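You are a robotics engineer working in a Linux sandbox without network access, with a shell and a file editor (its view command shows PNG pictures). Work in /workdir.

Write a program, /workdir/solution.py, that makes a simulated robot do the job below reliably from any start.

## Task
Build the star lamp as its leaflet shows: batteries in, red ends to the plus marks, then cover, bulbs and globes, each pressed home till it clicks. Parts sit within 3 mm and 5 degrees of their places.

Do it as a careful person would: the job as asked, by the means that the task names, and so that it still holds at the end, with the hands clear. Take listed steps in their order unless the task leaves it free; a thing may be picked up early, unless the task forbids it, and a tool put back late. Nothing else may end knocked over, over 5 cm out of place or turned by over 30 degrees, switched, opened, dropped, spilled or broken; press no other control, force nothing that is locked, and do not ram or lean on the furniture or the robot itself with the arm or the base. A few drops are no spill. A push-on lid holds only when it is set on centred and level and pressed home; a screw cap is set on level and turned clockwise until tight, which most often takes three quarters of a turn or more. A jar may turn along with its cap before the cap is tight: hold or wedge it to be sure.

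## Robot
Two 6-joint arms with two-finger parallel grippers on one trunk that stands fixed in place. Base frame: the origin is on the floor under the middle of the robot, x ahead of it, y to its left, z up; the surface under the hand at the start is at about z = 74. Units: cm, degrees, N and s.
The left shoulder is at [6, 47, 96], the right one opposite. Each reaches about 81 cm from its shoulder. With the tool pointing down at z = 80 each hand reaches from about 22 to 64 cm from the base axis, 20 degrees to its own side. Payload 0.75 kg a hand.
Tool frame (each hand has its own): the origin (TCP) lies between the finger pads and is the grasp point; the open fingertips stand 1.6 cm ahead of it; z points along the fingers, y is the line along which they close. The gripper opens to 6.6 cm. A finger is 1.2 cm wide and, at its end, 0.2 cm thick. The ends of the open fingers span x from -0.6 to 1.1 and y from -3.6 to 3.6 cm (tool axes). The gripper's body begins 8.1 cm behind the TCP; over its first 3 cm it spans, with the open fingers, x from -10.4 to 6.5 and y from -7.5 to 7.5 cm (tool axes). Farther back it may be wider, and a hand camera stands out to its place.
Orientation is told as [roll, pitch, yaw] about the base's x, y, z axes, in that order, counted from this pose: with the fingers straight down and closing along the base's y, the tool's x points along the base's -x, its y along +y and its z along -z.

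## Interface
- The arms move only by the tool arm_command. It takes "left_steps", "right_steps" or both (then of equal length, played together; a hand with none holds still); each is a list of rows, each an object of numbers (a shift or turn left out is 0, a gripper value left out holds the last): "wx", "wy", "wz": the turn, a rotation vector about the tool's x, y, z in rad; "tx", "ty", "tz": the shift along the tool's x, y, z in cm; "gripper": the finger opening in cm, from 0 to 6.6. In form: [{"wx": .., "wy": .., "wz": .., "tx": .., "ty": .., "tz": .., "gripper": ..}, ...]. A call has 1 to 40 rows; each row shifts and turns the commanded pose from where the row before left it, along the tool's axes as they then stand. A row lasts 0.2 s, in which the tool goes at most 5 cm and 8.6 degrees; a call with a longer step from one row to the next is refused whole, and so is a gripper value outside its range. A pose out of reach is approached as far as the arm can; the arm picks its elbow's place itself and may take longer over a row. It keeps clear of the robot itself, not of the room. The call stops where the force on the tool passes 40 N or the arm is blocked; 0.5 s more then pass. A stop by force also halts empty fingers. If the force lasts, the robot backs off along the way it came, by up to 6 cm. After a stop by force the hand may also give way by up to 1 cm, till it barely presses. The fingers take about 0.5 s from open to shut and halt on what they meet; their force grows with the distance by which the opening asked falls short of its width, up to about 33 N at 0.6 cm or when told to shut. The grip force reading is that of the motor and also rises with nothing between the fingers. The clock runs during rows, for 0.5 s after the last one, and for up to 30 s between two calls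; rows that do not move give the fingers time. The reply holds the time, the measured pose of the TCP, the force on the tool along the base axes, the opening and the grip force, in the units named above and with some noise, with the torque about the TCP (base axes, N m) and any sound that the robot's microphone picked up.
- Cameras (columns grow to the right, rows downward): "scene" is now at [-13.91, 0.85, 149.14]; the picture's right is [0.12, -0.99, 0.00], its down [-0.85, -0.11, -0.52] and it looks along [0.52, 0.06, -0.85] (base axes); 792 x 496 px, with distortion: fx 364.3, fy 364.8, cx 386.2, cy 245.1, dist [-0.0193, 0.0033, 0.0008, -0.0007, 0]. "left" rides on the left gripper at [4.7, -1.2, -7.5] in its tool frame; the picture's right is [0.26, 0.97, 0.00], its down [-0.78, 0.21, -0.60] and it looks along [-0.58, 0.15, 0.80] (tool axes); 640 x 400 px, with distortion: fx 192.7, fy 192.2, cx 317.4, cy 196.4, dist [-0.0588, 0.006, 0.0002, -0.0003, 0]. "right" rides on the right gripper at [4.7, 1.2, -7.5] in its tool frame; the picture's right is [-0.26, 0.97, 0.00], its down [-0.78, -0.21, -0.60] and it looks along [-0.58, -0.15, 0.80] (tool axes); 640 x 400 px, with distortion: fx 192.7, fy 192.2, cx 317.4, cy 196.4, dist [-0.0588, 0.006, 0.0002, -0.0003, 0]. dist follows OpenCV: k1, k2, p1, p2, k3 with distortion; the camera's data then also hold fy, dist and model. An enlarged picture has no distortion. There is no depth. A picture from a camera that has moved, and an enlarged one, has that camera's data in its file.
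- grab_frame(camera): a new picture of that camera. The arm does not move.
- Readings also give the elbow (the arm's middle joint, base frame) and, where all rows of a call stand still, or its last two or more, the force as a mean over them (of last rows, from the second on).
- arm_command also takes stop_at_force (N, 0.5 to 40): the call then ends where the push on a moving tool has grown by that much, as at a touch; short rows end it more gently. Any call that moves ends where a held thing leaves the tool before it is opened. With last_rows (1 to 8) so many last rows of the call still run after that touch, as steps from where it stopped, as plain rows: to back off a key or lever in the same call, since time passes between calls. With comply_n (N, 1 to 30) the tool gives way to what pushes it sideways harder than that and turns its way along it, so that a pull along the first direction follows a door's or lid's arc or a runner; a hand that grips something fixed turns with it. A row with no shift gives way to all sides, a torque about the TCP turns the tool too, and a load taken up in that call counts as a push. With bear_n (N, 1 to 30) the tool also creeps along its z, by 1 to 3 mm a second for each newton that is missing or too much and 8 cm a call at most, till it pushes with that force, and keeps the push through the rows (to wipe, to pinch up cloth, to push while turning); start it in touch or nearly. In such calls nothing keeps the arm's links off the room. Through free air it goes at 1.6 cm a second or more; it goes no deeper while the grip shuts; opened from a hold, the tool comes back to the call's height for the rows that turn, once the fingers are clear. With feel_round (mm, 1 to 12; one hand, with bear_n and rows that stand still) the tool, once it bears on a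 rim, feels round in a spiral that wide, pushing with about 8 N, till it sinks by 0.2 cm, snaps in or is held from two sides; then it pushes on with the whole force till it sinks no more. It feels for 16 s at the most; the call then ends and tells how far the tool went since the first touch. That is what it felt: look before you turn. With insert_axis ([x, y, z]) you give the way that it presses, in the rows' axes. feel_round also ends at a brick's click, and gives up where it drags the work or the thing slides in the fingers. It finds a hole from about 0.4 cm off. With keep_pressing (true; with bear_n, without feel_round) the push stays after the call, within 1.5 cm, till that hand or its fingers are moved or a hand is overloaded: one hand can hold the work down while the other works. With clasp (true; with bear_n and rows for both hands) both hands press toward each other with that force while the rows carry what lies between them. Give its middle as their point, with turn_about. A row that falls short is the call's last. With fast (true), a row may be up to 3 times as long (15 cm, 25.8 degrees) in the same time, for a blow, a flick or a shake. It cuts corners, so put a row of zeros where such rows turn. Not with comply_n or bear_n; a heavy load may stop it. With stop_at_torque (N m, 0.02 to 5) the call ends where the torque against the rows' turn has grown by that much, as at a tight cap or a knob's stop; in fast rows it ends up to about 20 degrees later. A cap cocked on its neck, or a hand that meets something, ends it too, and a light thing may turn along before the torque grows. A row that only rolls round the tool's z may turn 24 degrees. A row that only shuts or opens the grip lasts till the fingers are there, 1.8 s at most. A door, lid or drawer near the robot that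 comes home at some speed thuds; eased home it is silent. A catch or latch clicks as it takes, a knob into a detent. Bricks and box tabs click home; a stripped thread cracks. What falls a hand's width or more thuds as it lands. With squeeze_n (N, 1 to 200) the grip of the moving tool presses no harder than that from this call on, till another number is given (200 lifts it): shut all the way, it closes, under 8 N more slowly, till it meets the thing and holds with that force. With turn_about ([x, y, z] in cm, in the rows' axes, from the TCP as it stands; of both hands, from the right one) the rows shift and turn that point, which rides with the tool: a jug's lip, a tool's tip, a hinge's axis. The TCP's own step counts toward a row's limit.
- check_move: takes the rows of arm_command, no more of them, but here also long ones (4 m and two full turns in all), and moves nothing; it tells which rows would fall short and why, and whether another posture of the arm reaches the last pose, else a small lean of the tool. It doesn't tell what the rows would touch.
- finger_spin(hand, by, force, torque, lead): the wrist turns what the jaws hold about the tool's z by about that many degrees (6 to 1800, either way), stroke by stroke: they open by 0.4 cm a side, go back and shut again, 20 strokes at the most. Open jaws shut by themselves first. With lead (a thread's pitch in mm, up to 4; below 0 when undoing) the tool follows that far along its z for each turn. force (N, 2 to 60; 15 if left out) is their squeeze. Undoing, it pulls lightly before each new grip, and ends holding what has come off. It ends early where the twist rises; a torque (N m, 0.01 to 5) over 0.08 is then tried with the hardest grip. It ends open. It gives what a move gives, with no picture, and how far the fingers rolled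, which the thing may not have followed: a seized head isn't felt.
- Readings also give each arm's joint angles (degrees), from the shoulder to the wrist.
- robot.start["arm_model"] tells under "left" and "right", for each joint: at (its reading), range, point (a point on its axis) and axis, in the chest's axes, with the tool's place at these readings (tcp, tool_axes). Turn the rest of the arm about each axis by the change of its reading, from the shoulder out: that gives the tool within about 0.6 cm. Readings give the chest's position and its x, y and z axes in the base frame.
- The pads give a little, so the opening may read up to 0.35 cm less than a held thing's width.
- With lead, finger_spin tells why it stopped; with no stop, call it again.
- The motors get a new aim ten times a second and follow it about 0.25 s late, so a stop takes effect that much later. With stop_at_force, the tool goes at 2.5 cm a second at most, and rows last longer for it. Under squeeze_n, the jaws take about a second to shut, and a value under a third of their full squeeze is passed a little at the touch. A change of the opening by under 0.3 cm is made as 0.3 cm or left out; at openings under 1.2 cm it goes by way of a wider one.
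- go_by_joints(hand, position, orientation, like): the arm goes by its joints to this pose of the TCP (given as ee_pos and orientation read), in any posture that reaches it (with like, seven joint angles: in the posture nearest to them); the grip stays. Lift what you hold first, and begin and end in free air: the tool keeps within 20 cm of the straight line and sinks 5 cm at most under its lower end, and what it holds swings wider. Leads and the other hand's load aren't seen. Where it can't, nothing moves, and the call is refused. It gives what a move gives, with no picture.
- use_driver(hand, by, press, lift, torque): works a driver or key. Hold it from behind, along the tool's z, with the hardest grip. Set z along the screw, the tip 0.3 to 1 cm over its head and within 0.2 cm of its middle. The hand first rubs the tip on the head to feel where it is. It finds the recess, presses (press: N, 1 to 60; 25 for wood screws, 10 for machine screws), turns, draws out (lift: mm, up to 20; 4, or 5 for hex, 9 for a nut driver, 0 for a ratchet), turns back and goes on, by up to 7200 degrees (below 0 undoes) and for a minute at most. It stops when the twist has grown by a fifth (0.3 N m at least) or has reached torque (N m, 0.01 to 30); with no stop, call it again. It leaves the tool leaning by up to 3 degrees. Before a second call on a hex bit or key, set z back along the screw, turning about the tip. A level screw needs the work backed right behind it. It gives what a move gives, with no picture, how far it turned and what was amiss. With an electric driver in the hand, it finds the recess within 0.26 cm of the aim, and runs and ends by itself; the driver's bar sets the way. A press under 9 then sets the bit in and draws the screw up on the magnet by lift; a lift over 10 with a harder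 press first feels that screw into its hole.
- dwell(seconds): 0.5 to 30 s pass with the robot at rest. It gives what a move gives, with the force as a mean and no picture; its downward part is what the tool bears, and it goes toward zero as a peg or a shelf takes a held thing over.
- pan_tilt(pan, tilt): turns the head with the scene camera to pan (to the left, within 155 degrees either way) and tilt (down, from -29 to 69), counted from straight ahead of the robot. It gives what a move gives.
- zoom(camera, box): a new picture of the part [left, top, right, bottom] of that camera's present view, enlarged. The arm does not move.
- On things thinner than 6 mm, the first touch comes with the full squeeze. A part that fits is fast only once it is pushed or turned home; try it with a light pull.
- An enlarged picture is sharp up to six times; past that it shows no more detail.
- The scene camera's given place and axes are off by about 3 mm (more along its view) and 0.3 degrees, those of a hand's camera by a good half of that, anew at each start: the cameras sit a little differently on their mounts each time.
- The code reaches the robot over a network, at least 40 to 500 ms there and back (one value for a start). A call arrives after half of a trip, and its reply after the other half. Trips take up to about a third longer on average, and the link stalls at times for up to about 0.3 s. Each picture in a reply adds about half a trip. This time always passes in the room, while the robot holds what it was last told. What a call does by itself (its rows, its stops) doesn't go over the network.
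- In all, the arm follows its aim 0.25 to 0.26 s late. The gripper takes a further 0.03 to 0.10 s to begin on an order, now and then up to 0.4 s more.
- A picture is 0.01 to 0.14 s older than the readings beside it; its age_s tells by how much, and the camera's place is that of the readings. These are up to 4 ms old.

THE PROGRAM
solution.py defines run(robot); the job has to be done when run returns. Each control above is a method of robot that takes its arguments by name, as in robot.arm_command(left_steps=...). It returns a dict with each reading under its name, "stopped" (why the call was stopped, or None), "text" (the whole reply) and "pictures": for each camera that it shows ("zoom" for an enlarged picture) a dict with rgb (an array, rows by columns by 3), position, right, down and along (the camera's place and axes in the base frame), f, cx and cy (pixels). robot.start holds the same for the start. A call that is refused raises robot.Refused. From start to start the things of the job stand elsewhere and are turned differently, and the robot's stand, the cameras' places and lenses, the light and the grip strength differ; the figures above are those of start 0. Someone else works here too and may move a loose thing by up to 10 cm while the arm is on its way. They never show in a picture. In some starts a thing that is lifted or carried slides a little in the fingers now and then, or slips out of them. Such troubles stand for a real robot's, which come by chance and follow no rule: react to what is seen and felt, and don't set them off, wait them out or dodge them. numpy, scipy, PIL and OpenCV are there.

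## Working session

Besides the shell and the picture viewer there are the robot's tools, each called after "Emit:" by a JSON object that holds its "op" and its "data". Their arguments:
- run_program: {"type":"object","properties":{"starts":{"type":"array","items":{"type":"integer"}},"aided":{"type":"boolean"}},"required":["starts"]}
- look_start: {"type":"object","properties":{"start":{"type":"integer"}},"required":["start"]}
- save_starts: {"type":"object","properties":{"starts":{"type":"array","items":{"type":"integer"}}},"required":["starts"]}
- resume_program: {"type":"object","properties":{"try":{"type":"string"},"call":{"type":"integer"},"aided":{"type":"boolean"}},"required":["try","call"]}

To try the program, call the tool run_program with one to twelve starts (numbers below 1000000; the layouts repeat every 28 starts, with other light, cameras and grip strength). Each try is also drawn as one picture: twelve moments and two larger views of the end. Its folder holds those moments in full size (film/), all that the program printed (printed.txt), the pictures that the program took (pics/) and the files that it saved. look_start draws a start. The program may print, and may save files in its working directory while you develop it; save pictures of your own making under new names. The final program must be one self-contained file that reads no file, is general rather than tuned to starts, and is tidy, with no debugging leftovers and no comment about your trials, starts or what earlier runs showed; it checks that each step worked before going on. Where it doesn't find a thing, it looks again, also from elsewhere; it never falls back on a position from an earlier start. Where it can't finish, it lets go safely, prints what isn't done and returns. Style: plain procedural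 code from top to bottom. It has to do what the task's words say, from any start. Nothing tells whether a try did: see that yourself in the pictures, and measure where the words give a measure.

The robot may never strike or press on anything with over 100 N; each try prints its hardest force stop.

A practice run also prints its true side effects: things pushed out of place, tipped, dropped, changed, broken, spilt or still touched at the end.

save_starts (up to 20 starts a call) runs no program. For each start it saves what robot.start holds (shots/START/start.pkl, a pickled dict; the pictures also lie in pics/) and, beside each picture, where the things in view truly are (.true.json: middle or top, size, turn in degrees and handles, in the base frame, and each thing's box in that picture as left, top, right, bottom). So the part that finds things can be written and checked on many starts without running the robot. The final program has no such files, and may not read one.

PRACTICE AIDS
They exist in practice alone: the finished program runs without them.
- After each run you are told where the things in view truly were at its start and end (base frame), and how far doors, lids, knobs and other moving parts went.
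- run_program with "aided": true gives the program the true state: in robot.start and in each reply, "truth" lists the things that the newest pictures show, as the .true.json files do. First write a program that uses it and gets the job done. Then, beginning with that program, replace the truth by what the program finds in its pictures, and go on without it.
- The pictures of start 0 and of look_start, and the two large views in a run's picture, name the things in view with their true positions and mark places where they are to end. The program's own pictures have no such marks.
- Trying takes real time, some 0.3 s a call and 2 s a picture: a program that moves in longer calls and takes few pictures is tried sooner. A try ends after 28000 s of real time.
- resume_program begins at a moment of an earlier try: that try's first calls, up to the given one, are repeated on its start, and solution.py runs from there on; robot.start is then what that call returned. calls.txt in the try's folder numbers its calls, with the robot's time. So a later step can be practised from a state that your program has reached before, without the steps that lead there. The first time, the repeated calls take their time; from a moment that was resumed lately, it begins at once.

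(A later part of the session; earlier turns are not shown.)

```bash
cd /workdir; cat dev/src/30_vision.py dev/src/35_shapes.py dev/src/38_kinds.py
```

```text
# ---------------------------------------------------------------- pictures and edge fitting

# An edge is sought as a rise in a mix of channels: brightness in three colours, and hues, which shadows leave alone.
RED, GREEN, BLUE, REDDISH, GREENISH, BLUISH = np.eye(6)
GREY, ANY = (RED + GREEN + BLUE) / 3, np.zeros(6)
SCENE, STAR = slice(24, 30), slice(30, 36)      # where their errors stand, behind those of the arms


def camera_pose(data):
    axes = np.array([data["right"], data["down"], data["along"]]).T
    return frame(data["position"], Rotation.from_matrix(axes).as_matrix())


def look(arm=None, at=None, span=None):
    """A picture from an arm's camera or the scene camera: whole, or so many cm wide about a point."""
    lens = world.lenses[arm.side if arm else "scene"]
    size = np.array(lens.size, float)
    middle, half = size / 2, size / 2
    if at is not None:
        local = apply(inv(tool(arm) @ arm.mount if arm else lens.pose), at)
        half = half * np.clip(lens.f * span / max(local[2], 1) / size[0], 1 / 6, 1)
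        middle = np.clip(pixels(lens, local), half, size - half)
    box = np.r_[middle - half, middle + half].tolist()
    data = listen(world.robot.zoom(camera=arm.side if arm else "scene", box=box))["pictures"]["zoom"]
    lens.pose = camera_pose(data)
    if arm:
        arm.q = inverse(arm, lens.pose @ inv(arm.mount))
    return Record(arm=arm, f=data["f"], cx=data["cx"], cy=data["cy"], size=data["rgb"].shape[1::-1],
                  image=cv2.GaussianBlur(data["rgb"].astype(np.float32), (0, 0), 0.8), hidden=[],
                  pose=arm.mount if arm else lens.pose, q=arm and arm.q, width=arm and arm.width)


def eye(picture, errors=None):
    """Where the camera truly was."""
    errors = world.errors if errors is None else errors
    if not picture.arm:
        return nudged(picture.pose, errors[SCENE])
    own = errors[picture.arm.slot]
    return forward(picture.arm, picture.q + own[:6]) @ nudged(picture.pose, own[6:])


def eye_in_hand(picture):
    return nudged(picture.pose, world.errors[picture.arm.slot][6:])


def pixels(picture, points):
    return points[..., :2] / np.maximum(points[..., 2:], 0.5) * picture.f + [picture.cx, picture.cy]


def in_view(picture, uv, border=4):
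    return ((uv > border) & (uv < np.array(picture.size) - 1 - border)).all(-1)


def colours_at(picture, uv):
    u, v = np.moveaxis(np.atleast_3d(uv.T).T if uv.ndim == 2 else uv, -1, 0).astype(np.float32)
    found = cv2.remap(picture.image, u, v, cv2.INTER_LINEAR, borderMode=cv2.BORDER_REPLICATE)
    return found.reshape(uv.shape[:-1] + (3,))


def channels(rgb):
    total = rgb.sum(-1, keepdims=True)
    return np.concatenate([rgb, 300 * (rgb - total / 3) / (0.4 * total + 200)], -1)


def on_level(picture, uv, height):
    """The points at that height which these pixels show."""
    pose = eye(picture)
    ray = np.c_[(np.atleast_2d(uv) - [picture.cx, picture.cy]) / picture.f, np.ones(len(np.atleast_2d(uv)))]
    ray = ray @ pose[:3, :3].T
    return pose[:3, 3] + ray * (np.reshape(height, (-1, 1)) - pose[2, 3]) / np.minimum(ray[:, 2:], -1e-3)


def covered(picture, uv, solid, margin):
    """Which pixels lie on a convex solid, given by points in the camera's frame."""
    hull = cv2.convexHull(pixels(picture, solid).astype(np.float32))[:, 0]
    normals = unit(np.roll(hull, -1, 0) - hull)[:, ::-1] * [1, -1]
    return (uv @ normals.T - (hull * normals).sum(1)).max(1) < margin


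def outline(picture, pose, solid, colour):
    """Edge points round a convex solid: places, outward normals, and the colour that rises outward."""
    uv = pixels(picture, apply(pose, solid))
    hull = cv2.convexHull(uv.astype(np.float32), returnPoints=False)[:, 0]
    hull = np.r_[hull, hull[0]]
    sides = np.diff(uv[hull], axis=0)
    along = np.r_[0, np.cumsum(norm(sides, axis=1))]
    count = int(np.clip(along[-1] / 5, 14, 80))
    at = (np.arange(count) + 0.5) / count * along[-1]
    points = np.stack([np.interp(at, along, solid[hull, axis]) for axis in range(3)], 1)
    normals = unit(sides[np.searchsorted(along, at) - 1])[:, ::-1] * [1, -1]
    return points, normals, np.tile(colour, (count, 1))


def segment(picture, pose, first, last, side, colour):
    """Edge points along a straight edge, across which the colour rises toward that side."""
    ends = apply(pose, [first, last])
    count = int(np.clip(norm(np.subtract(*pixels(picture, ends))) / 7, 2, 24))
    plane = np.cross(*ends)
    normal = unit(plane[:2]) * np.sign(plane @ pose[:3, :3] @ side)
    points = first + np.outer((np.arange(count) + 0.8) / (count + 0.6), last - first)
    return points, np.tile(normal, (count, 1)), np.tile(colour, (count, 1))


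def ring(picture, pose, radius, height, colour):
    """Edge points on the near half of a band round a body of revolution; the colour rises toward its +z."""
    points = lathe([(radius, height)], 24)
    points = points[(unit(inv(pose)[:3, 3] - points) * points)[:, :2].sum(1) > 0.12 * radius]
    planes = np.cross(apply(pose, points), np.cross(UP, points) @ pose[:3, :3].T)
    normals = unit(planes[:, :2]) * np.sign(planes @ pose[:3, 2])[:, None]
    return points, normals, np.tile(colour, (len(points), 1))


def beside(picture, pose, edges, solid, margin=1):
    """The edge points that do not fall on that solid."""
    return only(edges, ~covered(picture, pixels(picture, apply(pose, edges[0])), apply(pose, solid), margin))


def joined(edges):
    return [np.concatenate(column) for column in zip(*edges)]


def only(edges, wanted):
    return [column[wanted] for column in edges]


def find_edges(picture, uv, normals, colours, reach):
    """How far along each normal the colour rises most, and whether that is an edge at all."""
    steps = np.arange(-reach - 2, reach + 2.01, 0.5)
    values = channels(colours_at(picture, uv[:, None] + steps[:, None] * normals[:, None]))
    change, steps = values[:, 6:] - values[:, :-6], steps[3:-3]
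    rise = np.where(colours.any(1)[:, None], np.einsum("ijk,ik->ij", change, colours), 0.7 * norm(change, axis=-1))
    peaks = rise[:, 1:-1] >= np.maximum(rise[:, 2:], rise[:, :-2])
    best = 1 + np.argmax(peaks * (rise * (1 - 0.4 * (steps / reach) ** 2))[:, 1:-1], 1)
    before, peak, after = (rise[np.arange(len(best)), best + shift] for shift in (-1, 0, 1))
    found = (peak > 12) & (peak >= before) & (peak >= after)
    return steps[best] + 0.25 * (after - before) / np.maximum(2 * peak - before - after, 1e-3) * found, found


def fit(views, edges, place, spread, reach, start=None):
    """Fits a model's edges to pictures.

    views are (picture, camera pose) pairs; place(x) gives the model's pose, with x = 0 expected
    within the covariance spread; reach is how many pixels off the edges may be at first.
    """
    x = np.zeros(len(spread)) if start is None else np.array(start, float)
    prior = inv(spread)
    reaches = [reach * 0.7 ** step for step in range(9) if reach * 0.7 ** step > 3.5] + [3, 3]
    for reach in np.round(reaches):
        matches, expected = [], 0
        for picture, camera in views:
            inward = inv(camera)
            pose = inward @ place(x)
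            model = edges(picture, pose)
            local = apply(pose, model[0])
            uv = pixels(picture, local)
            shown = in_view(picture, uv) & (local[:, 2] > 1)
            for solid in picture.hidden:
                shown &= ~covered(picture, uv, solid, 2 + picture.f / 150)
            if shown.any():
                points, normals, colours, uv = only(list(model) + [uv], shown)
                offsets, found = find_edges(picture, uv, normals, colours, reach)
                matches.append([picture, inward] + only([points, normals, uv + normals * offsets[:, None]], found))
                expected += shown.sum()

        def misses(x):
            pose = place(x)
            return np.concatenate([[]] + [((pixels(picture, apply(inward @ pose, points)) - seen) * normals).sum(1)
                                          for picture, inward, points, normals, seen in matches])

        miss, gradient, step = misses(x), slope(misses, x), np.zeros(len(x))
        for share in (0.6, 0.36, 0.24, 0.18, 0.15):
            scale = max(reach * share, 1.0)
            weights = 1 / (1 + ((miss + gradient @ step) / scale) ** 2) ** 2 / max(scale, 2) ** 2
            certainty = gradient.T @ (gradient * weights[:, None]) + prior
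            step = np.linalg.solve(certainty, -gradient.T @ (weights * miss) - prior @ x)
        x = x + step
    good = np.sum(np.abs(miss + gradient @ step) < 1.5)
    return Record(x=x, pose=place(x), spread=inv(certainty), count=good, share=good / max(expected, 10))


def variances(*deviations):
    return np.diag(np.hstack(deviations) ** 2)


# ---------------------------------------------------------------- shapes

# The star's frame lies in the middle of its top face, x toward a tip.
STAR_HEIGHT, RIM_HEIGHT, SOCKET_HEIGHT = 2.7, 0.53, 0.99
SPOKES = turn(2, np.arange(10) * 36 * DEG)[:, :3, 0]
CORNERS = SPOKES * np.tile([12.5, 6.214], 5)[:, None]
FLANKS = unit(np.cross(np.roll(CORNERS, -1, 0) - CORNERS, UP))
FACE = CORNERS * (1 - 0.323 / (FLANKS[0] @ CORNERS[0]))
SOCKETS = SPOKES[::2] * 7.95
SOCKET = lathe([(0.9, 0), (0.9, 0.825), (0.735, SOCKET_HEIGHT)])
BAY, BAY_DEPTH = rectangle(3.065, 2.618), 2.4

BOARD, BOARD_HEIGHT = rectangle(16.9, 39.8), 0.9
STANDS = [lathe([(1, 0), (1, 1)]) + (x, y, 0) for x, y in ((-5, 20.25), (-5, 25.75), (-11, 17.5), (-11, 23), (-11, 28.5))]
PIPS = [rectangle(0.15, 0.3, 0.3) + (x, y, 0) for x in (-5.7, -7.3, -11.2, -12.8) for y in (-17.2, -20.8)]
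LEAFLET = np.vstack([rectangle(0.1, 18.5) + (17.5, 0, 0), rectangle(5, 18.5) + (22.5, 0, 26)])


def finger_section(z, width):
    """The corners of the finger on the tool's +y side, at that place along it."""
    back = 1.6 - z
    inner, outer = width / 2 + min(0.107 * back, 0.4), width / 2 + 0.18 + 0.478 * back
    return [[x, y, z] for x in (-0.135 - 0.375 * back, 0.865 + 0.183 * back) for y in (inner, outer)]


def fingers(width, base=-6.0):
    finger = np.array(finger_section(1.6, width) + finger_section(base, width))
    return [finger, finger * [1, -1, 1]]


def hide_fingers(picture):
    picture.hidden += [apply(inv(eye_in_hand(picture)), finger) for finger in fingers(picture.width)]
    return picture


def finger_edges(picture, pose):
    edges = joined([outline(picture, pose, finger, GREY) for finger in fingers(picture.width, -0.4)])
    return only(edges, edges[0][:, 2] > -0.2)


def star_edges(picture, pose):
    """The rim's two sides, the bay's mouth and the sockets, as far as they are still bare."""
    viewer, edges = inv(pose)[:3, 3], []
    for i, flank in enumerate(FLANKS):
        ends = [i, (i + 1) % 10]
        inner = FACE[ends] + UP * RIM_HEIGHT * ((viewer - FACE[i]) @ flank > 0)
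        edges.append(segment(picture, pose, *inner, -flank, BLUE))
        if (viewer - CORNERS[i]) @ flank < 0:
            edges.append(segment(picture, pose, *(CORNERS[ends] + UP * RIM_HEIGHT), flank, BLUE))
    if world.filled["cover"]:
        points, normals, colours = cover_edges(picture, pose @ COVER.seats[0])
        edges.append((apply(COVER.seats[0], points), normals, colours))
    else:
        edges += [segment(picture, pose, BAY[i], BAY[i - 1], BAY[i] + BAY[i - 1], GREEN) for i in range(4)]
    edges = joined(edges)
    for socket in SOCKETS:
        edges = beside(picture, pose, edges, SOCKET + socket, 3)
    return joined([edges] + [outline(picture, pose, SOCKET + socket, GREEN)
                             for i, socket in enumerate(SOCKETS) if i not in world.filled["globe"]])


def board_edges(picture, pose):
    return joined([segment(picture, pose, a + (b - a) * share, a + (b - a) * (share + 0.25), a + b, REDDISH - BLUISH)
                   for a, b in zip(BOARD, np.roll(BOARD, 1, 0)) for share in np.arange(4) / 4]
                  + [outline(picture, pose, stand, BLUISH - REDDISH) for stand in STANDS])


# Batteries and bulbs have their frames in the middle, z toward the red end or the glass. A globe's frame
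# lies in the middle of its ball, the cover's in the top of its plate, z up.
CELL_BODY = lathe([(0.715, -2.5), (0.715, 2.4)])
GLASS = lathe([(0.65, -0.47), (0.65, 0.8), (0.55, 1.1), (0.28, 1.3)])
STEM = lathe([(0.365, -1.3), (0.465, -1.2), (0.465, -0.47)])
BALL = lathe([(1.6 * np.cos(angle), 1.6 * np.sin(angle)) for angle in np.linspace(-0.7, 1.5, 13)])
NECK = lathe([(1.2, -2.1), (1.2, -1.05)])
PLATE = np.vstack([rectangle(3.5, 3), rectangle(3.5, 3, -0.1)])
LIP = rectangle(3.0, 2.55, -0.6)
KNOB = lathe([(0.88, 0), (0.88, 1.3), (0.76, 1.42)])


def white_edge(picture):
    """In the hand's shadow, white may be darker than what lies behind it."""
    return ANY if picture.arm else -BLUE


def battery_edges(picture, pose):
    points, normals, colours = outline(picture, pose, CELL_BODY, REDDISH - GREENISH)
    colours[points[:, 2] > 1.53] *= -1
    return joined([(points, normals, colours), ring(picture, pose, 0.715, 1.53, REDDISH - GREENISH)])


def bulb_edges(picture, pose):
    glass = outline(picture, pose, GLASS, BLUISH)
    glass[2][glass[0][:, 2] < -0.04] = white_edge(picture)
    stem = [beside(picture, pose, outline(picture, pose, STEM, ANY), GLASS)] if picture.arm else []
    return joined([beside(picture, pose, glass, STEM), ring(picture, pose, 0.65, -0.04, -BLUISH)] + stem)


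def globe_edges(picture, pose):
    return joined([beside(picture, pose, outline(picture, pose, BALL, white_edge(picture)), NECK),
                   beside(picture, pose, outline(picture, pose, NECK, ANY), BALL)])


def cover_edges(picture, pose):
    return joined([beside(picture, pose, outline(picture, pose, PLATE, GREENISH - REDDISH), KNOB),
                   outline(picture, pose, KNOB, BLUISH)])


# ---------------------------------------------------------------- the kinds of parts

def spun(count, pose=np.eye(4), whole=2 * np.pi):
    return turn(2, np.arange(count) * whole / count) @ pose


def grip_at(point, pitch, width, gap, cost, depth=1.6, roll=0.0, spin=0.0):
    """A way to hold a part: the tool's pose in its frame, with that depth of the pads at the point.

    At pitch 0 the fingers point down the part's z; a pitch above 0 brings the camera toward that end.
    """
    pose = turn(2, spin) @ frame(point) @ turn(1, np.pi + pitch) @ turn(2, roll) @ frame((-0.365, 0, -depth))
    return Record(pose=pose, width=width, opening=width + 2 * gap, cost=cost, fits=roll == 0)


def side_grip(along, pitch, width, gap, cost, roll=0.0):
    """Holds a cylinder that lies on its side, the fingertips just clear of the ground."""
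    return grip_at((-np.sign(pitch) * (0.52 - 0.5 * abs(np.cos(pitch))), 0, along), pitch, width, gap, cost, roll=roll)


def knob_grips(height):
    return [grip_at((-0.4 * np.sin(pitch), 0, height + 0.5 * abs(np.sin(pitch))), pitch, 1.8, 0.5, 2 * pitch ** 2, spin=spin)
            for pitch in np.arange(-42, 43, 7) * DEG for spin in np.arange(0, 180, 15) * DEG]


def whitish(c):
    """Pixels without a hue that are brighter than the others of their sort nearby."""
    blue = c @ BLUE
    plain = (np.abs(c @ (REDDISH - GREENISH)) < 16) & (c @ BLUISH > -18) & (blue > 70)
    usual = (blue * plain).sum() / max(plain.sum(), 1)
    around = (cv2.blur(blue * plain, (111, 111)) + 0.2 * usual) / (cv2.blur(1.0 * plain, (111, 111)) + 0.2)
    return plain & (blue > 1.15 * around)


# hue tells a kind's pixels; blur is the size of their patch and mark its middle. rests are the ways a part may lie
# about and underside what it then lies on. spins leave it looking the same. seats are its places in the star.
# On its way there it begins to enter at the height entry, and its point at the height lead has to pass a narrow
# opening at the height mouth.
LYING = turn(1, np.pi / 2)
BATTERY = Record(
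    name="battery", solids=[CELL_BODY], edges=battery_edges, hue=lambda c: c @ (GREENISH - REDDISH) > 28,
    blur=0.8, mark=-0.4 * UP, rests=spun(12, LYING), spins=spun(36),
    underside=lathe([(0.715, z) for z in np.linspace(-2.45, 2.35, 17)]),
    grips=[side_grip(along, sign * pitch, 1.43, gap, 2 * np.cos(pitch) ** 2 + 0.5 * abs(along) + 0.8 - gap)
           for sign in (1, -1) for pitch in np.arange(55, 126, 7) * DEG for along in (0, -0.8, 0.8) for gap in (0.4, 0.8)],
    seats=[frame((x, 0, -1.2)) @ turn(2, -np.pi / 2) @ LYING for x in (1.27, -1.27)], entry=1.9, mouth=1.9, lead=0, sway=0.06)
COVER = Record(
    name="cover", solids=[PLATE, KNOB], edges=cover_edges,
    hue=lambda c: (c @ (REDDISH - GREENISH) > 40) & (c @ (BLUISH - GREENISH) > -5),
    blur=1.8, mark=0 * UP, rests=spun(8, whole=np.pi), spins=spun(2),
    underside=np.vstack([np.linspace(LIP, np.roll(LIP, 1, 0), 24).reshape(-1, 3), PLATE - 0.1 * UP]),
    grips=knob_grips(0.2), seats=[frame(0.25 * UP)], entry=0.4, mouth=0.4, lead=-0.6, sway=0.04)
BULB = Record(
    name="bulb", solids=[GLASS, STEM], edges=bulb_edges, hue=lambda c: (c @ BLUISH < -55) & (c @ GREENISH > 3),
    blur=0.4, mark=0.6 * UP, rests=spun(12, LYING), spins=spun(36),
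    underside=lathe([(0.65, z) for z in np.linspace(-0.45, 0.8, 5)]),
    grips=[side_grip(0.35, pitch, 1.3, gap, 0.7 - gap)
           for pitch in np.r_[36:55:3, 62:120:14, -47, -62:-120:-14] * DEG for gap in (0.3, 0.7)]
    + [side_grip(0, np.pi / 2, 2.6, 0.4, 1.5, roll) for roll in (-np.pi / 2, np.pi / 2)],
    seats=[frame(socket + (SOCKET_HEIGHT + 0.47) * UP) for socket in SOCKETS], entry=0.83, mouth=0.83, lead=-1.3, sway=0.025)
GLOBE = Record(
    name="globe", solids=[BALL, NECK], edges=globe_edges, hue=whitish,
    blur=0.8, mark=0 * UP, rests=[np.eye(4), *spun(8, turn(1, 79 * DEG))], spins=spun(36),
    underside=np.vstack([BALL, NECK]),
    grips=[grip_at((0, 0, 0), pitch, 3.2, gap, 1 - gap, 0.95) for pitch in np.arange(-60, 61, 6) * DEG for gap in (0.5, 1.0)],
    seats=[frame(socket + 2.1 * UP) for socket in SOCKETS], entry=2.8, mouth=1.0, lead=-2.1, sway=0.005)
KINDS = [BATTERY, COVER, BULB, GLOBE]

# Ways to press on the top of a part, with the lowest edge of the nearly shut fingertips.
POKES = [grip_at(0.45 * np.clip(pitch / 0.3, -1, 1) * np.array([-np.cos(pitch), 0, np.sin(pitch)]), pitch, 0.4, 0,
                 6 * pitch ** 2) for pitch in np.arange(-54, 55, 6) * DEG]


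def fitted_parts():
    return [Record(kind=kind, seat=seat, pose=world.star @ kind.seats[seat])
            for kind in KINDS for seat in world.filled[kind.name]]


def empty_seats(kind):
    return [seat for seat in range(len(kind.seats)) if seat not in world.filled[kind.name]]


def next_kind():
    return next((kind for kind in KINDS if empty_seats(kind)), None)


def loose_parts(kind):
    return [part for part in world.parts if part.kind is kind]


def resting_parts(kind):
    """The parts that lie in their seats but have not clicked home."""
    return [part for part in loose_parts(kind) if part.seat is not None]


def listen(reply):
    """Books a click to the empty seat nearest to the hand at work, and a pop to the nearest part that was home."""
    for sound in re.findall("snap|click|pop", str(reply.get("heard"))):
        arm, kind = world.worker, next_kind()

        def distance(pose):
            return norm((pose - tool(arm))[:2, 3])

        if sound == "pop" and fitted_parts():
            part = min(fitted_parts(), key=lambda part: distance(part.pose) - 2 * (part.pose - world.star)[2, 3])
            world.filled[part.kind.name].remove(part.seat)
        elif sound != "pop" and kind:
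            seat = min(empty_seats(kind), key=lambda seat: distance(world.star @ kind.seats[seat]))
            world.filled[kind.name].append(seat)
            world.parts = [part for part in world.parts if part.kind is not kind or part.seat != seat]
            arm.held, world.presses = None, 0
    return reply
```

```bash
cd /workdir; cat dev/src/50_terrain.py dev/src/60_star.py dev/src/62_survey.py
```

```text
# ---------------------------------------------------------------- keeping clear

CELL, ORIGIN, CELLS = 0.2, np.array([0.0, -70.0]), (500, 700)
MARGINS = (0.0, 0.2, 0.4, 0.8, 1.6)
BODY = np.array([[x, y, -7.3] for x in (-3, 0, 3) for y in np.linspace(-7.5, 7.5, 9)]
                + [[x, y, z] for x in (4.8, 6.5) for y in (-3.3, -1.1, 1.1, 3.3) for z in (-7.2, -10)]
                + [[x, y, -8.3] for x in (-5, -7, -9, -10.6) for y in (-2.2, 0, 2.2)]
                + [[x, y, -12] for x in (-10.6, -3, 3) for y in ((-2.2, 2.2) if x < -3 else (-7.5, 7.5))]
                + [[x, y, z] for x in (-3.5, 3.5) for y in (-3.5, 3.5) for z in (-16, -22)])
CHEST = rectangle(18.2, 69, 83)


def hand_points(width):
    sections = np.array([finger_section(z, width) for z in (1.6, 1.1, 0.5, -0.3, -1.2, -2.2, -3.4, -4.6, -6)])
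    finger = np.hstack([sections, (sections[:, :2] + sections[:, 2:]) / 2]).reshape(-1, 3)
    return np.vstack([finger, finger * [1, -1, 1], BODY])


def surface_height(points):
    """The height of the table, the board or the star's face under these points."""
    on_board = (np.abs(apply(inv(world.board), points)[..., :2]) < BOARD[0, :2]).all(-1)
    on_star = (apply(inv(world.star), points) @ FLANKS.T > FLANKS[0] @ CORNERS[0])
    on_star = ~(on_star[..., ::2] & on_star[..., 1::2]).any(-1)
    return world.board[2, 3] + np.where(on_star, STAR_HEIGHT, -BOARD_HEIGHT * ~on_board)


def filled_cells(corners):
    cells = np.round((np.asarray(corners)[:, :2] - ORIGIN) / CELL).astype(np.int32)[:, ::-1]
    return cv2.fillPoly(np.zeros(CELLS, np.uint8), [np.ascontiguousarray(cells)], 1) > 0


def paint(heights, corners, top):
    np.maximum(heights, np.float32(top), out=heights, where=filled_cells(corners))


def paint_solid(heights, points):
    paint(heights, cv2.convexHull(points[:, :2].astype(np.float32))[:, 0], points[:, 2].max())


def terrain(without=(), star=True):
    """Height maps of everything on the table, grown sideways by each of the margins."""
    heights = np.full(CELLS, world.board[2, 3] - BOARD_HEIGHT, np.float32)
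    paint_solid(heights, CHEST)
    for solid in [BOARD, LEAFLET] + STANDS + PIPS:
        paint_solid(heights, apply(world.board, solid))
    if star:
        paint(heights, apply(world.star, CORNERS), world.star[2, 3])
        heights[filled_cells(apply(world.star, BAY))] = world.star[2, 3] - BAY_DEPTH
        for i in range(10):
            rim = np.vstack([CORNERS[[i, i - 1]], FACE[[i, i - 1]]]) + UP * RIM_HEIGHT
            paint_solid(heights, apply(world.star, rim))
        for socket in SOCKETS:
            paint_solid(heights, apply(world.star, SOCKET + socket))
    for part in world.parts + (fitted_parts() if star else []):
        if not any(part is other for other in without):
            for solid in part.kind.solids:
                paint_solid(heights, apply(part.pose, solid))
    sizes = [2 * round(margin / CELL) + 1 for margin in MARGINS]
    return np.stack([cv2.dilate(heights, cv2.getStructuringElement(cv2.MORPH_ELLIPSE, (n, n))) for n in sizes], -1)


def headroom(maps, points):
    cells = np.clip(np.nan_to_num((points[..., :2] - ORIGIN) / CELL + 0.5).astype(int), 0, np.array(CELLS) - 1)
    return points[..., 2:] - maps[cells[..., 0], cells[..., 1]]


def clearance(maps, points):
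    """About how far each point is from the nearest thing; below 0 inside it."""
    return np.minimum(headroom(maps, points), MARGINS).max(-1)


def travel(arm, goal, grip=None, pace=1.0):
    """Goes to these joint angles, with the shoulder lifting the hand just clear of what lies between."""
    points = hand_points(max(arm.width, grip or 0))
    if arm.held:
        points = np.vstack([points, apply(arm.held.in_hand, arm.held.kind.solids[0])])
    maps, path = terrain(), np.array([arm.q] + sweep(arm, arm.q, goal, pace))
    lift, rows = np.zeros(len(path)), np.arange(len(path))
    for _ in range(4):
        poses = forward(arm, path - np.outer(lift, SHOULDER) + joint_errors(arm))
        lack = np.maximum(2.0 - headroom(maps, apply(poses, points))[..., -1].min(1), 0)
        lift += lack / np.maximum(norm(poses[:, :2, 3] - arm.shoulder[:2], axis=1), 30)
        lift = (lift - 0.025 * np.abs(rows[:, None] - rows)).max(1)
    high = path - np.outer(lift, SHOULDER)
    rise = sweep(arm, path[0], high[0], 0.5) if lift[0] > 0.02 else []
    fall = sweep(arm, high[-1], goal, 0.5) if lift[-1] > 0.002 else []
    follow(arm, rise + list(high[1:]) + fall, grip)


def park(arm):
    if not arm.parked:
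        travel(arm, np.array([8, -8, 98, 0, 75, 0]) * DEG * arm.mirror)
        arm.parked = True


def use(arm):
    """Makes room for this arm."""
    for other in world.arms:
        if other is not arm:
            park(other)
    arm.parked, world.worker = False, arm


# ---------------------------------------------------------------- the star, and calibrating on it

VIEWING = np.array([[20, 24, 98, -65, 27, -76], [17, 60, 33, -39, 95, 31],
                    [-16, 16, 106, 66, 34, -1], [-23, 43, 62, 54, 59, 123]]) * DEG


def doubt_star(shift, angle):
    world.doubt[STAR, STAR] += variances(shift, shift, 0, 0, 0, angle)


def learn(effect, spread, seen, left):
    """A Kalman step: something that the errors shift by effect, within spread, was seen off by so much, within left."""
    gain = world.doubt @ effect.T @ inv(spread)
    world.errors += gain @ seen
    world.doubt -= gain @ (spread - left) @ gain.T
    world.star, world.errors[STAR] = nudged(world.star, world.errors[STAR]), 0
    world.board[2, 3] = world.star[2, 3] - STAR_HEIGHT


def see_star(picture, needed=0.5):
    """Fits the star to a picture, and learns from it about the arm, the camera and the star's place.

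    Returns the star's pose in the camera's frame, or None if it is not there.
    """
    camera, star = eye(picture), world.star
    hidden = picture.hidden + [apply(inv(camera) @ part.pose, solid) for part in fitted_parts()
                               for solid in part.kind.solids if part.kind is BULB or part.kind is GLOBE]
    picture = Record(**{**vars(picture), "hidden": hidden})
    effect = slope(lambda x: difference(camera @ inv(eye(picture, world.errors + x)) @ nudged(star, x[STAR]), star),
                   np.zeros(len(world.errors)))
    lever = slope(lambda x: difference(nudged(camera, x) @ inv(camera) @ star, star), np.zeros(6))
    wobble = variances([0.06] * 3, [0.2 * DEG] * 3) * (1 if picture.arm else 0.03)
    spread = effect @ world.doubt @ effect.T + lever @ wobble @ lever.T
    values, axes = np.linalg.eigh(spread * np.outer(*[[1, 1, 1, 10, 10, 10]] * 2))
    strides = [axes[:, k] * np.sqrt(values[k]) / [1, 1, 1, 10, 10, 10] for k in (5, 4, 3)]
    reach = np.clip(2.5 * np.sqrt(values[5]) * picture.f / norm(star[:3, 3] - camera[:3, 3]), 8, 28)
    best = None
    for start in [None] + [stride * size for size in (1, -1, 2, -2) for stride in strides]:
        result = fit([(picture, camera)], star_edges, lambda x: nudged(star, x), 4 * spread, reach, start)
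        best = result if best is None or result.count > best.count else best
        if best.share > 0.8:
            break
    if best.share < needed or best.count < 40:
        return None
    learn(effect, spread, best.x, inv(inv(best.spread) + 0.75 * inv(spread)))
    return inv(camera) @ best.pose


def spot_star(picture):
    """The likeliest pose of the star: where a bright face lies within a dark rim of its shape."""
    height = world.star[2, 3] + RIM_HEIGHT / 2
    x, y = np.mgrid[15:90:CELL, -50:50:CELL]
    plan = colours_at(picture, pixels(picture, apply(inv(eye(picture)), np.dstack([x, y, x * 0 + height]))))
    found = []
    for angle in np.arange(-36, 36, 4) * DEG:
        bands = [cv2.fillPoly(np.zeros((131, 131), np.float32),
                              [np.round(apply(turn(2, angle), CORNERS * size)[:, 1::-1] / CELL + 65).astype(np.int32)], 1)
                 for size in (1.0, 0.93, 0.89, 0.8)]
        rim, face = bands[0] - bands[1], bands[2] - bands[3]
        match = cv2.matchTemplate(np.log(plan[..., 2] + 30), face / face.sum() - rim / rim.sum(), cv2.TM_CCORR)
        cell = np.unravel_index(np.argmax(match), match.shape)
        middle = tuple(np.add(cell, 65))
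        found.append((match[cell], frame((x[middle], y[middle], world.star[2, 3])) @ turn(2, angle)))
    return max(found, key=lambda item: item[0])[1]


def find_star():
    """Looks all over the table for the star, with both arms out of the way."""
    for arm in world.arms:
        park(arm)
    for span in (110, 80):
        spotted = spot_star(look(at=(52, 0, world.star[2, 3]), span=span))
        picture = look(at=spotted[:3, 3], span=45)
        poses = spotted @ turn(2, np.arange(5) * 72 * DEG)
        if world.filled["cover"]:
            poses = [min(poses, key=lambda pose: norm(difference(pose, world.star)[3:]))]
        best = max((fit([(picture, eye(picture))], star_edges, lambda x: nudged(pose, np.r_[x[:3], 0, 0, x[3]]),
                        variances(1, 1, 1, 0.1), 16) for pose in poses), key=lambda result: result.count)
        if best.share > 0.5:
            middle = pixels(picture, apply(inv(eye(picture)), best.pose[:3, 3]))
            world.star = frame(on_level(picture, middle, world.star[2, 3])[0], best.pose[:3, :3])
            doubt_star(1.5, 3 * DEG)
            if see_star(picture) is not None:
                return
    raise Setback("the star is not to be seen")


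def find_fingers(arm):
    """Learns where the camera sits from how it sees its own fingertips."""
    picture = look(arm, tool(arm)[:3, 3] + tool(arm)[:3, 2], 11)
    result = fit([(picture, eye_in_hand(picture))], finger_edges, frame, variances([0.3] * 3), 24)
    if result.share > 0.6:
        shift = slice(arm.slot.start + 6, arm.slot.start + 9)
        world.errors[shift] -= result.x
        world.doubt[shift, shift] = variances([0.05] * 3)


def calibrate(arm):
    """Views the star from several postures, which shows how far the joints' readings are off."""
    use(arm)
    views = 0
    for attempt, posture in enumerate(np.vstack([VIEWING, VIEWING])):
        way = world.star[:2, 3] - arm.shoulder[:2]
        travel(arm, posture * arm.mirror + np.eye(6)[0] * np.arctan2(way[1], way[0]), 4.0)
        if attempt == 0:
            find_fingers(arm)
        if see_star(hide_fingers(look(arm)), 0.6) is not None:
            views += 1
        else:
            find_star()
            use(arm)
        if views == len(VIEWING):
            arm.calibrated = True
            return
    raise Setback(f"the {arm.side} camera does not make out the star")


def wake(robot):
    world.robot, world.parts, world.presses, world.slides = robot, [], 0, 0
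    world.attempt, world.failures = None, []
    world.filled = {"battery": [], "cover": [], "bulb": [], "globe": []}
    world.board = frame((60, 0, 74 + BOARD_HEIGHT))
    world.star = raised(world.board, STAR_HEIGHT)
    own = [2.5 * DEG] * 6 + [0.2] * 3 + [0.2 * DEG] * 3
    world.errors = np.zeros(36)
    world.doubt = variances(own, own, [0.4] * 3, [0.35 * DEG] * 3, 0, 0, 0.25, 0.05 * DEG, 0.05 * DEG, 0)
    world.arms = [Record(side=side, slot=slice(12 * i, 12 * i + 12), mirror=np.array([sign, 1, 1, sign, 1, sign]),
                         shoulder=np.add(robot.start["chest position"], robot.start["arm_model"][side]["point"][1]),
                         bias=np.zeros(6), held=None, parked=False, calibrated=False)
                  for i, (side, sign) in enumerate((("left", 1), ("right", -1)))]
    world.worker = world.arms[0]
    take_readings(robot.start)
    world.lenses = {name: Record(f=data["f"], cx=data["cx"], cy=data["cy"], size=data["rgb"].shape[1::-1],
                                 pose=camera_pose(data)) for name, data in robot.start["pictures"].items()}
    for arm in world.arms:
        arm.aim, arm.mount = arm.q, inv(arm.read) @ world.lenses[arm.side].pose
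    robot.pan_tilt(pan=0, tilt=45)
    look()


# ---------------------------------------------------------------- finding the loose parts

def find_board(pictures):
    """Fits the board, and levels the scene camera by it."""
    views = [(picture, eye(picture)) for picture in pictures]
    under_star = frame((*world.star[:2, 3], world.board[2, 3]))
    starts = [world.board] + [frame((x, y, 0)) @ under_star for x in (1, 5, 9, -3) for y in (0, 5, -5)]
    for start in starts:
        result = fit(views, board_edges, lambda x: nudged(start, x), variances(3, 3, 0.3, 0.01, 0.01, 0.05), 28)
        if result.share > 0.6:
            break
    else:
        raise Setback("the board is not to be seen")
    seen = inv(views[0][1]) @ result.pose
    effect = slope(lambda x: difference(nudged(result.pose, x[STAR] * np.eye(6)[2]),
                                        eye(pictures[0], world.errors + x) @ seen)[2:5], np.zeros(len(world.errors)))
    noise = variances(0.1, 0.05 * DEG, 0.05 * DEG)
    spread = effect @ world.doubt @ effect.T + noise
    learn(effect, spread, result.x[2:5], 0)
    seen = eye(pictures[0]) @ seen
    world.board = frame((*seen[:2, 3], world.board[2, 3])) @ turn(2, np.arctan2(seen[1, 0], seen[0, 0]))


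def leant(kind, pose):
    """A level pose let down on what lies beneath it, which may be a step."""
    points = kind.underside @ pose[:3, :3].T
    points = points[points[:, 2] < points[:, 2].min() + (0.45 if kind is COVER else 0.01)]
    floor = surface_height(pose[:3, 3] + points) - points[:, 2]
    spots = np.vstack([np.c_[np.ones(len(points)), points[:, 1] + a, b - points[:, 0]]
                       for a in (-0.02, 0.02) for b in (-0.02, 0.02)])
    height, *lean = linprog([1, 0, 0], -spots, -np.tile(floor, 4), bounds=[(None, None), (-0.4, 0.4), (-0.4, 0.4)]).x
    return nudged(pose, np.r_[0, 0, height - pose[2, 3], lean, 0])


def lying_at(picture, uv, kind, rest):
    """The pose of a part that rests in this way and has its mark at that pixel."""
    mark, lift = apply(rest, kind.mark), -apply(rest, kind.underside)[:, 2].min()
    for level in world.board[2, 3] + np.array([STAR_HEIGHT, 0, -BOARD_HEIGHT]):
        pose = frame(on_level(picture, uv, level + lift + mark[2])[0] - mark) @ rest
        if surface_height(pose[:3, 3] + SPOKES * 0.6).max() > level - 0.1:
            break
    if (kind is BATTERY or kind is COVER) and np.ptp(surface_height(apply(pose, kind.underside))) > 0.1:
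        for _ in range(3):
            pose = leant(kind, frame(on_level(picture, uv, apply(pose, kind.mark)[2])[0] - mark) @ rest)
    return pose


def fit_part(picture, kind, pose, spread, reach, camera=None):
    """Fits a part from that pose; spread gives how far it may shift along, and turn about, the pose's outer axes."""
    return fit([(picture, eye(picture) if camera is None else camera)], kind.edges, lambda x: nudged(pose, x),
               spread, reach)


def blot(mask, picture, solid, margin=2):
    points = apply(inv(eye(picture)), solid)
    if points[:, 2].min() > 1:
        hull = cv2.convexHull(np.clip(pixels(picture, points), -9999, 9999).astype(np.int32))
        cv2.polylines(cv2.fillPoly(mask, [hull], 0), [hull], True, 0, 2 * margin)


def spot_parts(picture, kind):
    """All the loose parts of a kind in a picture, each with how well it fits."""
    mask, found = kind.hue(channels(picture.image)).astype(np.float32), []
    walls = [np.vstack([CORNERS[[i, i - 1]] - UP * STAR_HEIGHT, CORNERS[[i, i - 1]] + UP * RIM_HEIGHT,
                        FACE[[i, i - 1]], FACE[[i, i - 1]] + UP * RIM_HEIGHT]) for i in range(10)]
    seated = [part for part in fitted_parts() if part.kind is kind] + resting_parts(kind)
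    for solid in ([apply(world.board, LEAFLET)] + [apply(world.star, wall) for wall in walls + [BAY] * (kind is not BATTERY)]
                  + [apply(part.pose, solid) for part in seated for solid in kind.solids]):
        blot(mask, picture, solid)
    for arm in world.arms:
        if arm.held:
            blot(mask, picture, apply(tool(arm) @ arm.held.in_hand, 2 * np.vstack(arm.held.kind.solids)))
    middle = on_level(picture, np.divide(picture.size, 2), world.board[2, 3])[0]
    scale = picture.f / norm(middle - eye(picture)[:3, 3])
    for _ in range(len(kind.seats) + 4):
        _, strength, _, uv = cv2.minMaxLoc(cv2.GaussianBlur(mask, (0, 0), kind.blur * scale))
        if strength < 0.3:
            break
        cv2.circle(mask, uv, int(1.5 * kind.blur * scale), 0, -1)
        tries = [(fit_part(picture, kind, lying_at(picture, uv, kind, rest), variances(0.5, 0.5, 0.02, 0.01, 0.01, 0.3),
                           1.2 * kind.blur * scale), rest) for rest in kind.rests]
        result, rest = max(tries, key=lambda item: item[0].share + 0.1 * item[1][2, 2])
        uv = pixels(picture, apply(inv(eye(picture)) @ result.pose, kind.mark))
        pose = lying_at(picture, uv, kind, turn(2, result.x[5]) @ rest)
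        lean = 0.01 if np.allclose(pose[2, :3], rest[2, :3]) else 0.08
        result = fit_part(picture, kind, pose, variances(0.4, 0.4, 2 * lean, lean, lean, 0.15), 6)
        whole = in_view(picture, pixels(picture, apply(inv(eye(picture)) @ result.pose, np.vstack(kind.solids)))).mean()
        if result.share > 0.55 and whole > 0.6:
            found.append(Record(kind=kind, pose=result.pose, seat=None, score=result.share * whole))
            for solid in kind.solids:
                blot(mask, picture, apply(result.pose, solid))
    return found


def spot_resting(kind):
    """The parts of that kind which are seen in seats where nothing has clicked home."""
    picture, found = look(at=world.star[:3, 3], span=40), []
    hue = cv2.GaussianBlur(kind.hue(channels(picture.image)).astype(np.float32), (0, 0), 5)
    for seat in empty_seats(kind):
        result = fit_part(picture, kind, world.star @ kind.seats[seat], variances([0.25] * 3, 0.02, 0.02, 0.02), 9)
        mark = pixels(picture, apply(inv(eye(picture)) @ result.pose, kind.mark))
        if result.share > 0.45 and (kind is COVER or cv2.getRectSubPix(hue, (1, 1), tuple(mark))[0, 0] > 0.4):
            found.append(Record(kind=kind, pose=result.pose, seat=seat))
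    return found


def unseen(kind):
    held = [arm for arm in world.arms if arm.held and arm.held.kind is kind]
    return len(empty_seats(kind)) - len(loose_parts(kind)) - len(held)


def gather(pictures):
    """Adds the parts in these pictures to those that are known, up to the number that should be loose."""
    for kind in KINDS:
        found = [part for picture in pictures for part in spot_parts(picture, kind)]
        for part in sorted(found, key=lambda part: -part.score):
            if unseen(kind) > 0 and all(norm(part.pose[:3, 3] - other.pose[:3, 3]) > kind.blur + 0.6
                                        for other in loose_parts(kind)):
                world.parts.append(part)


def read_marks():
    """Turns each battery's seat so that its red end lies toward the red plus mark."""
    picture = look(at=world.star[:3, 3], span=20)
    for i, seat in enumerate(BATTERY.seats):
        marks = [apply(inv(eye(picture)) @ world.star, SPOKES * 0.15 + (seat[0, 3], y, 0)) for y in (-3.9, 3.9)]
        redness = [(channels(colours_at(picture, pixels(picture, mark))) @ REDDISH).max() for mark in marks]
        BATTERY.seats[i] = frame(seat[:3, 3]) @ turn(2, (np.argmax(redness) - 0.5) * np.pi) @ LYING


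def survey():
    """Finds the star, the board and the loose parts afresh."""
    find_star()
    tiles = [look(at=(x, y, world.board[2, 3]), span=60) for y in (-24, 24) for x in (33, 62)]
    find_board(tiles)
    world.parts = spot_resting(next_kind()) if next_kind() else []
    gather(tiles)


def search(kind):
    """Looks farther afield, then from the hands, which see behind the star and close to the robot."""
    level = world.board[2, 3]
    survey()
    for x, y in ((45, 0), (70, 0), (30, 45), (30, -45), (65, 45), (65, -45)):
        if not loose_parts(kind):
            gather([look(at=(x, y, level), span=45)])
    for spot in (world.star[:3, 3], (24, 0, level), (24, 22, level), (24, -22, level), (62, 24, level), (62, -24, level)):
        for arm in world.arms:
            way = np.subtract(spot, arm.shoulder)
            if not loose_parts(kind) and spot[1] * arm.shoulder[1] > -500:
                lean = np.clip((norm(way[:2]) - 35) * 1.2, 0, 45) * DEG
                pose = frame(spot) @ turn(2, np.arctan2(way[1], way[0])) @ turn(1, np.pi - lean) @ frame((-4, 0, -16))
                use(arm)
                reach_over(arm, pose, OPEN)
                gather([hide_fingers(look(arm, spot, 36))])
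    if not loose_parts(kind):
        raise Setback(f"no loose {kind.name} is to be seen")
```

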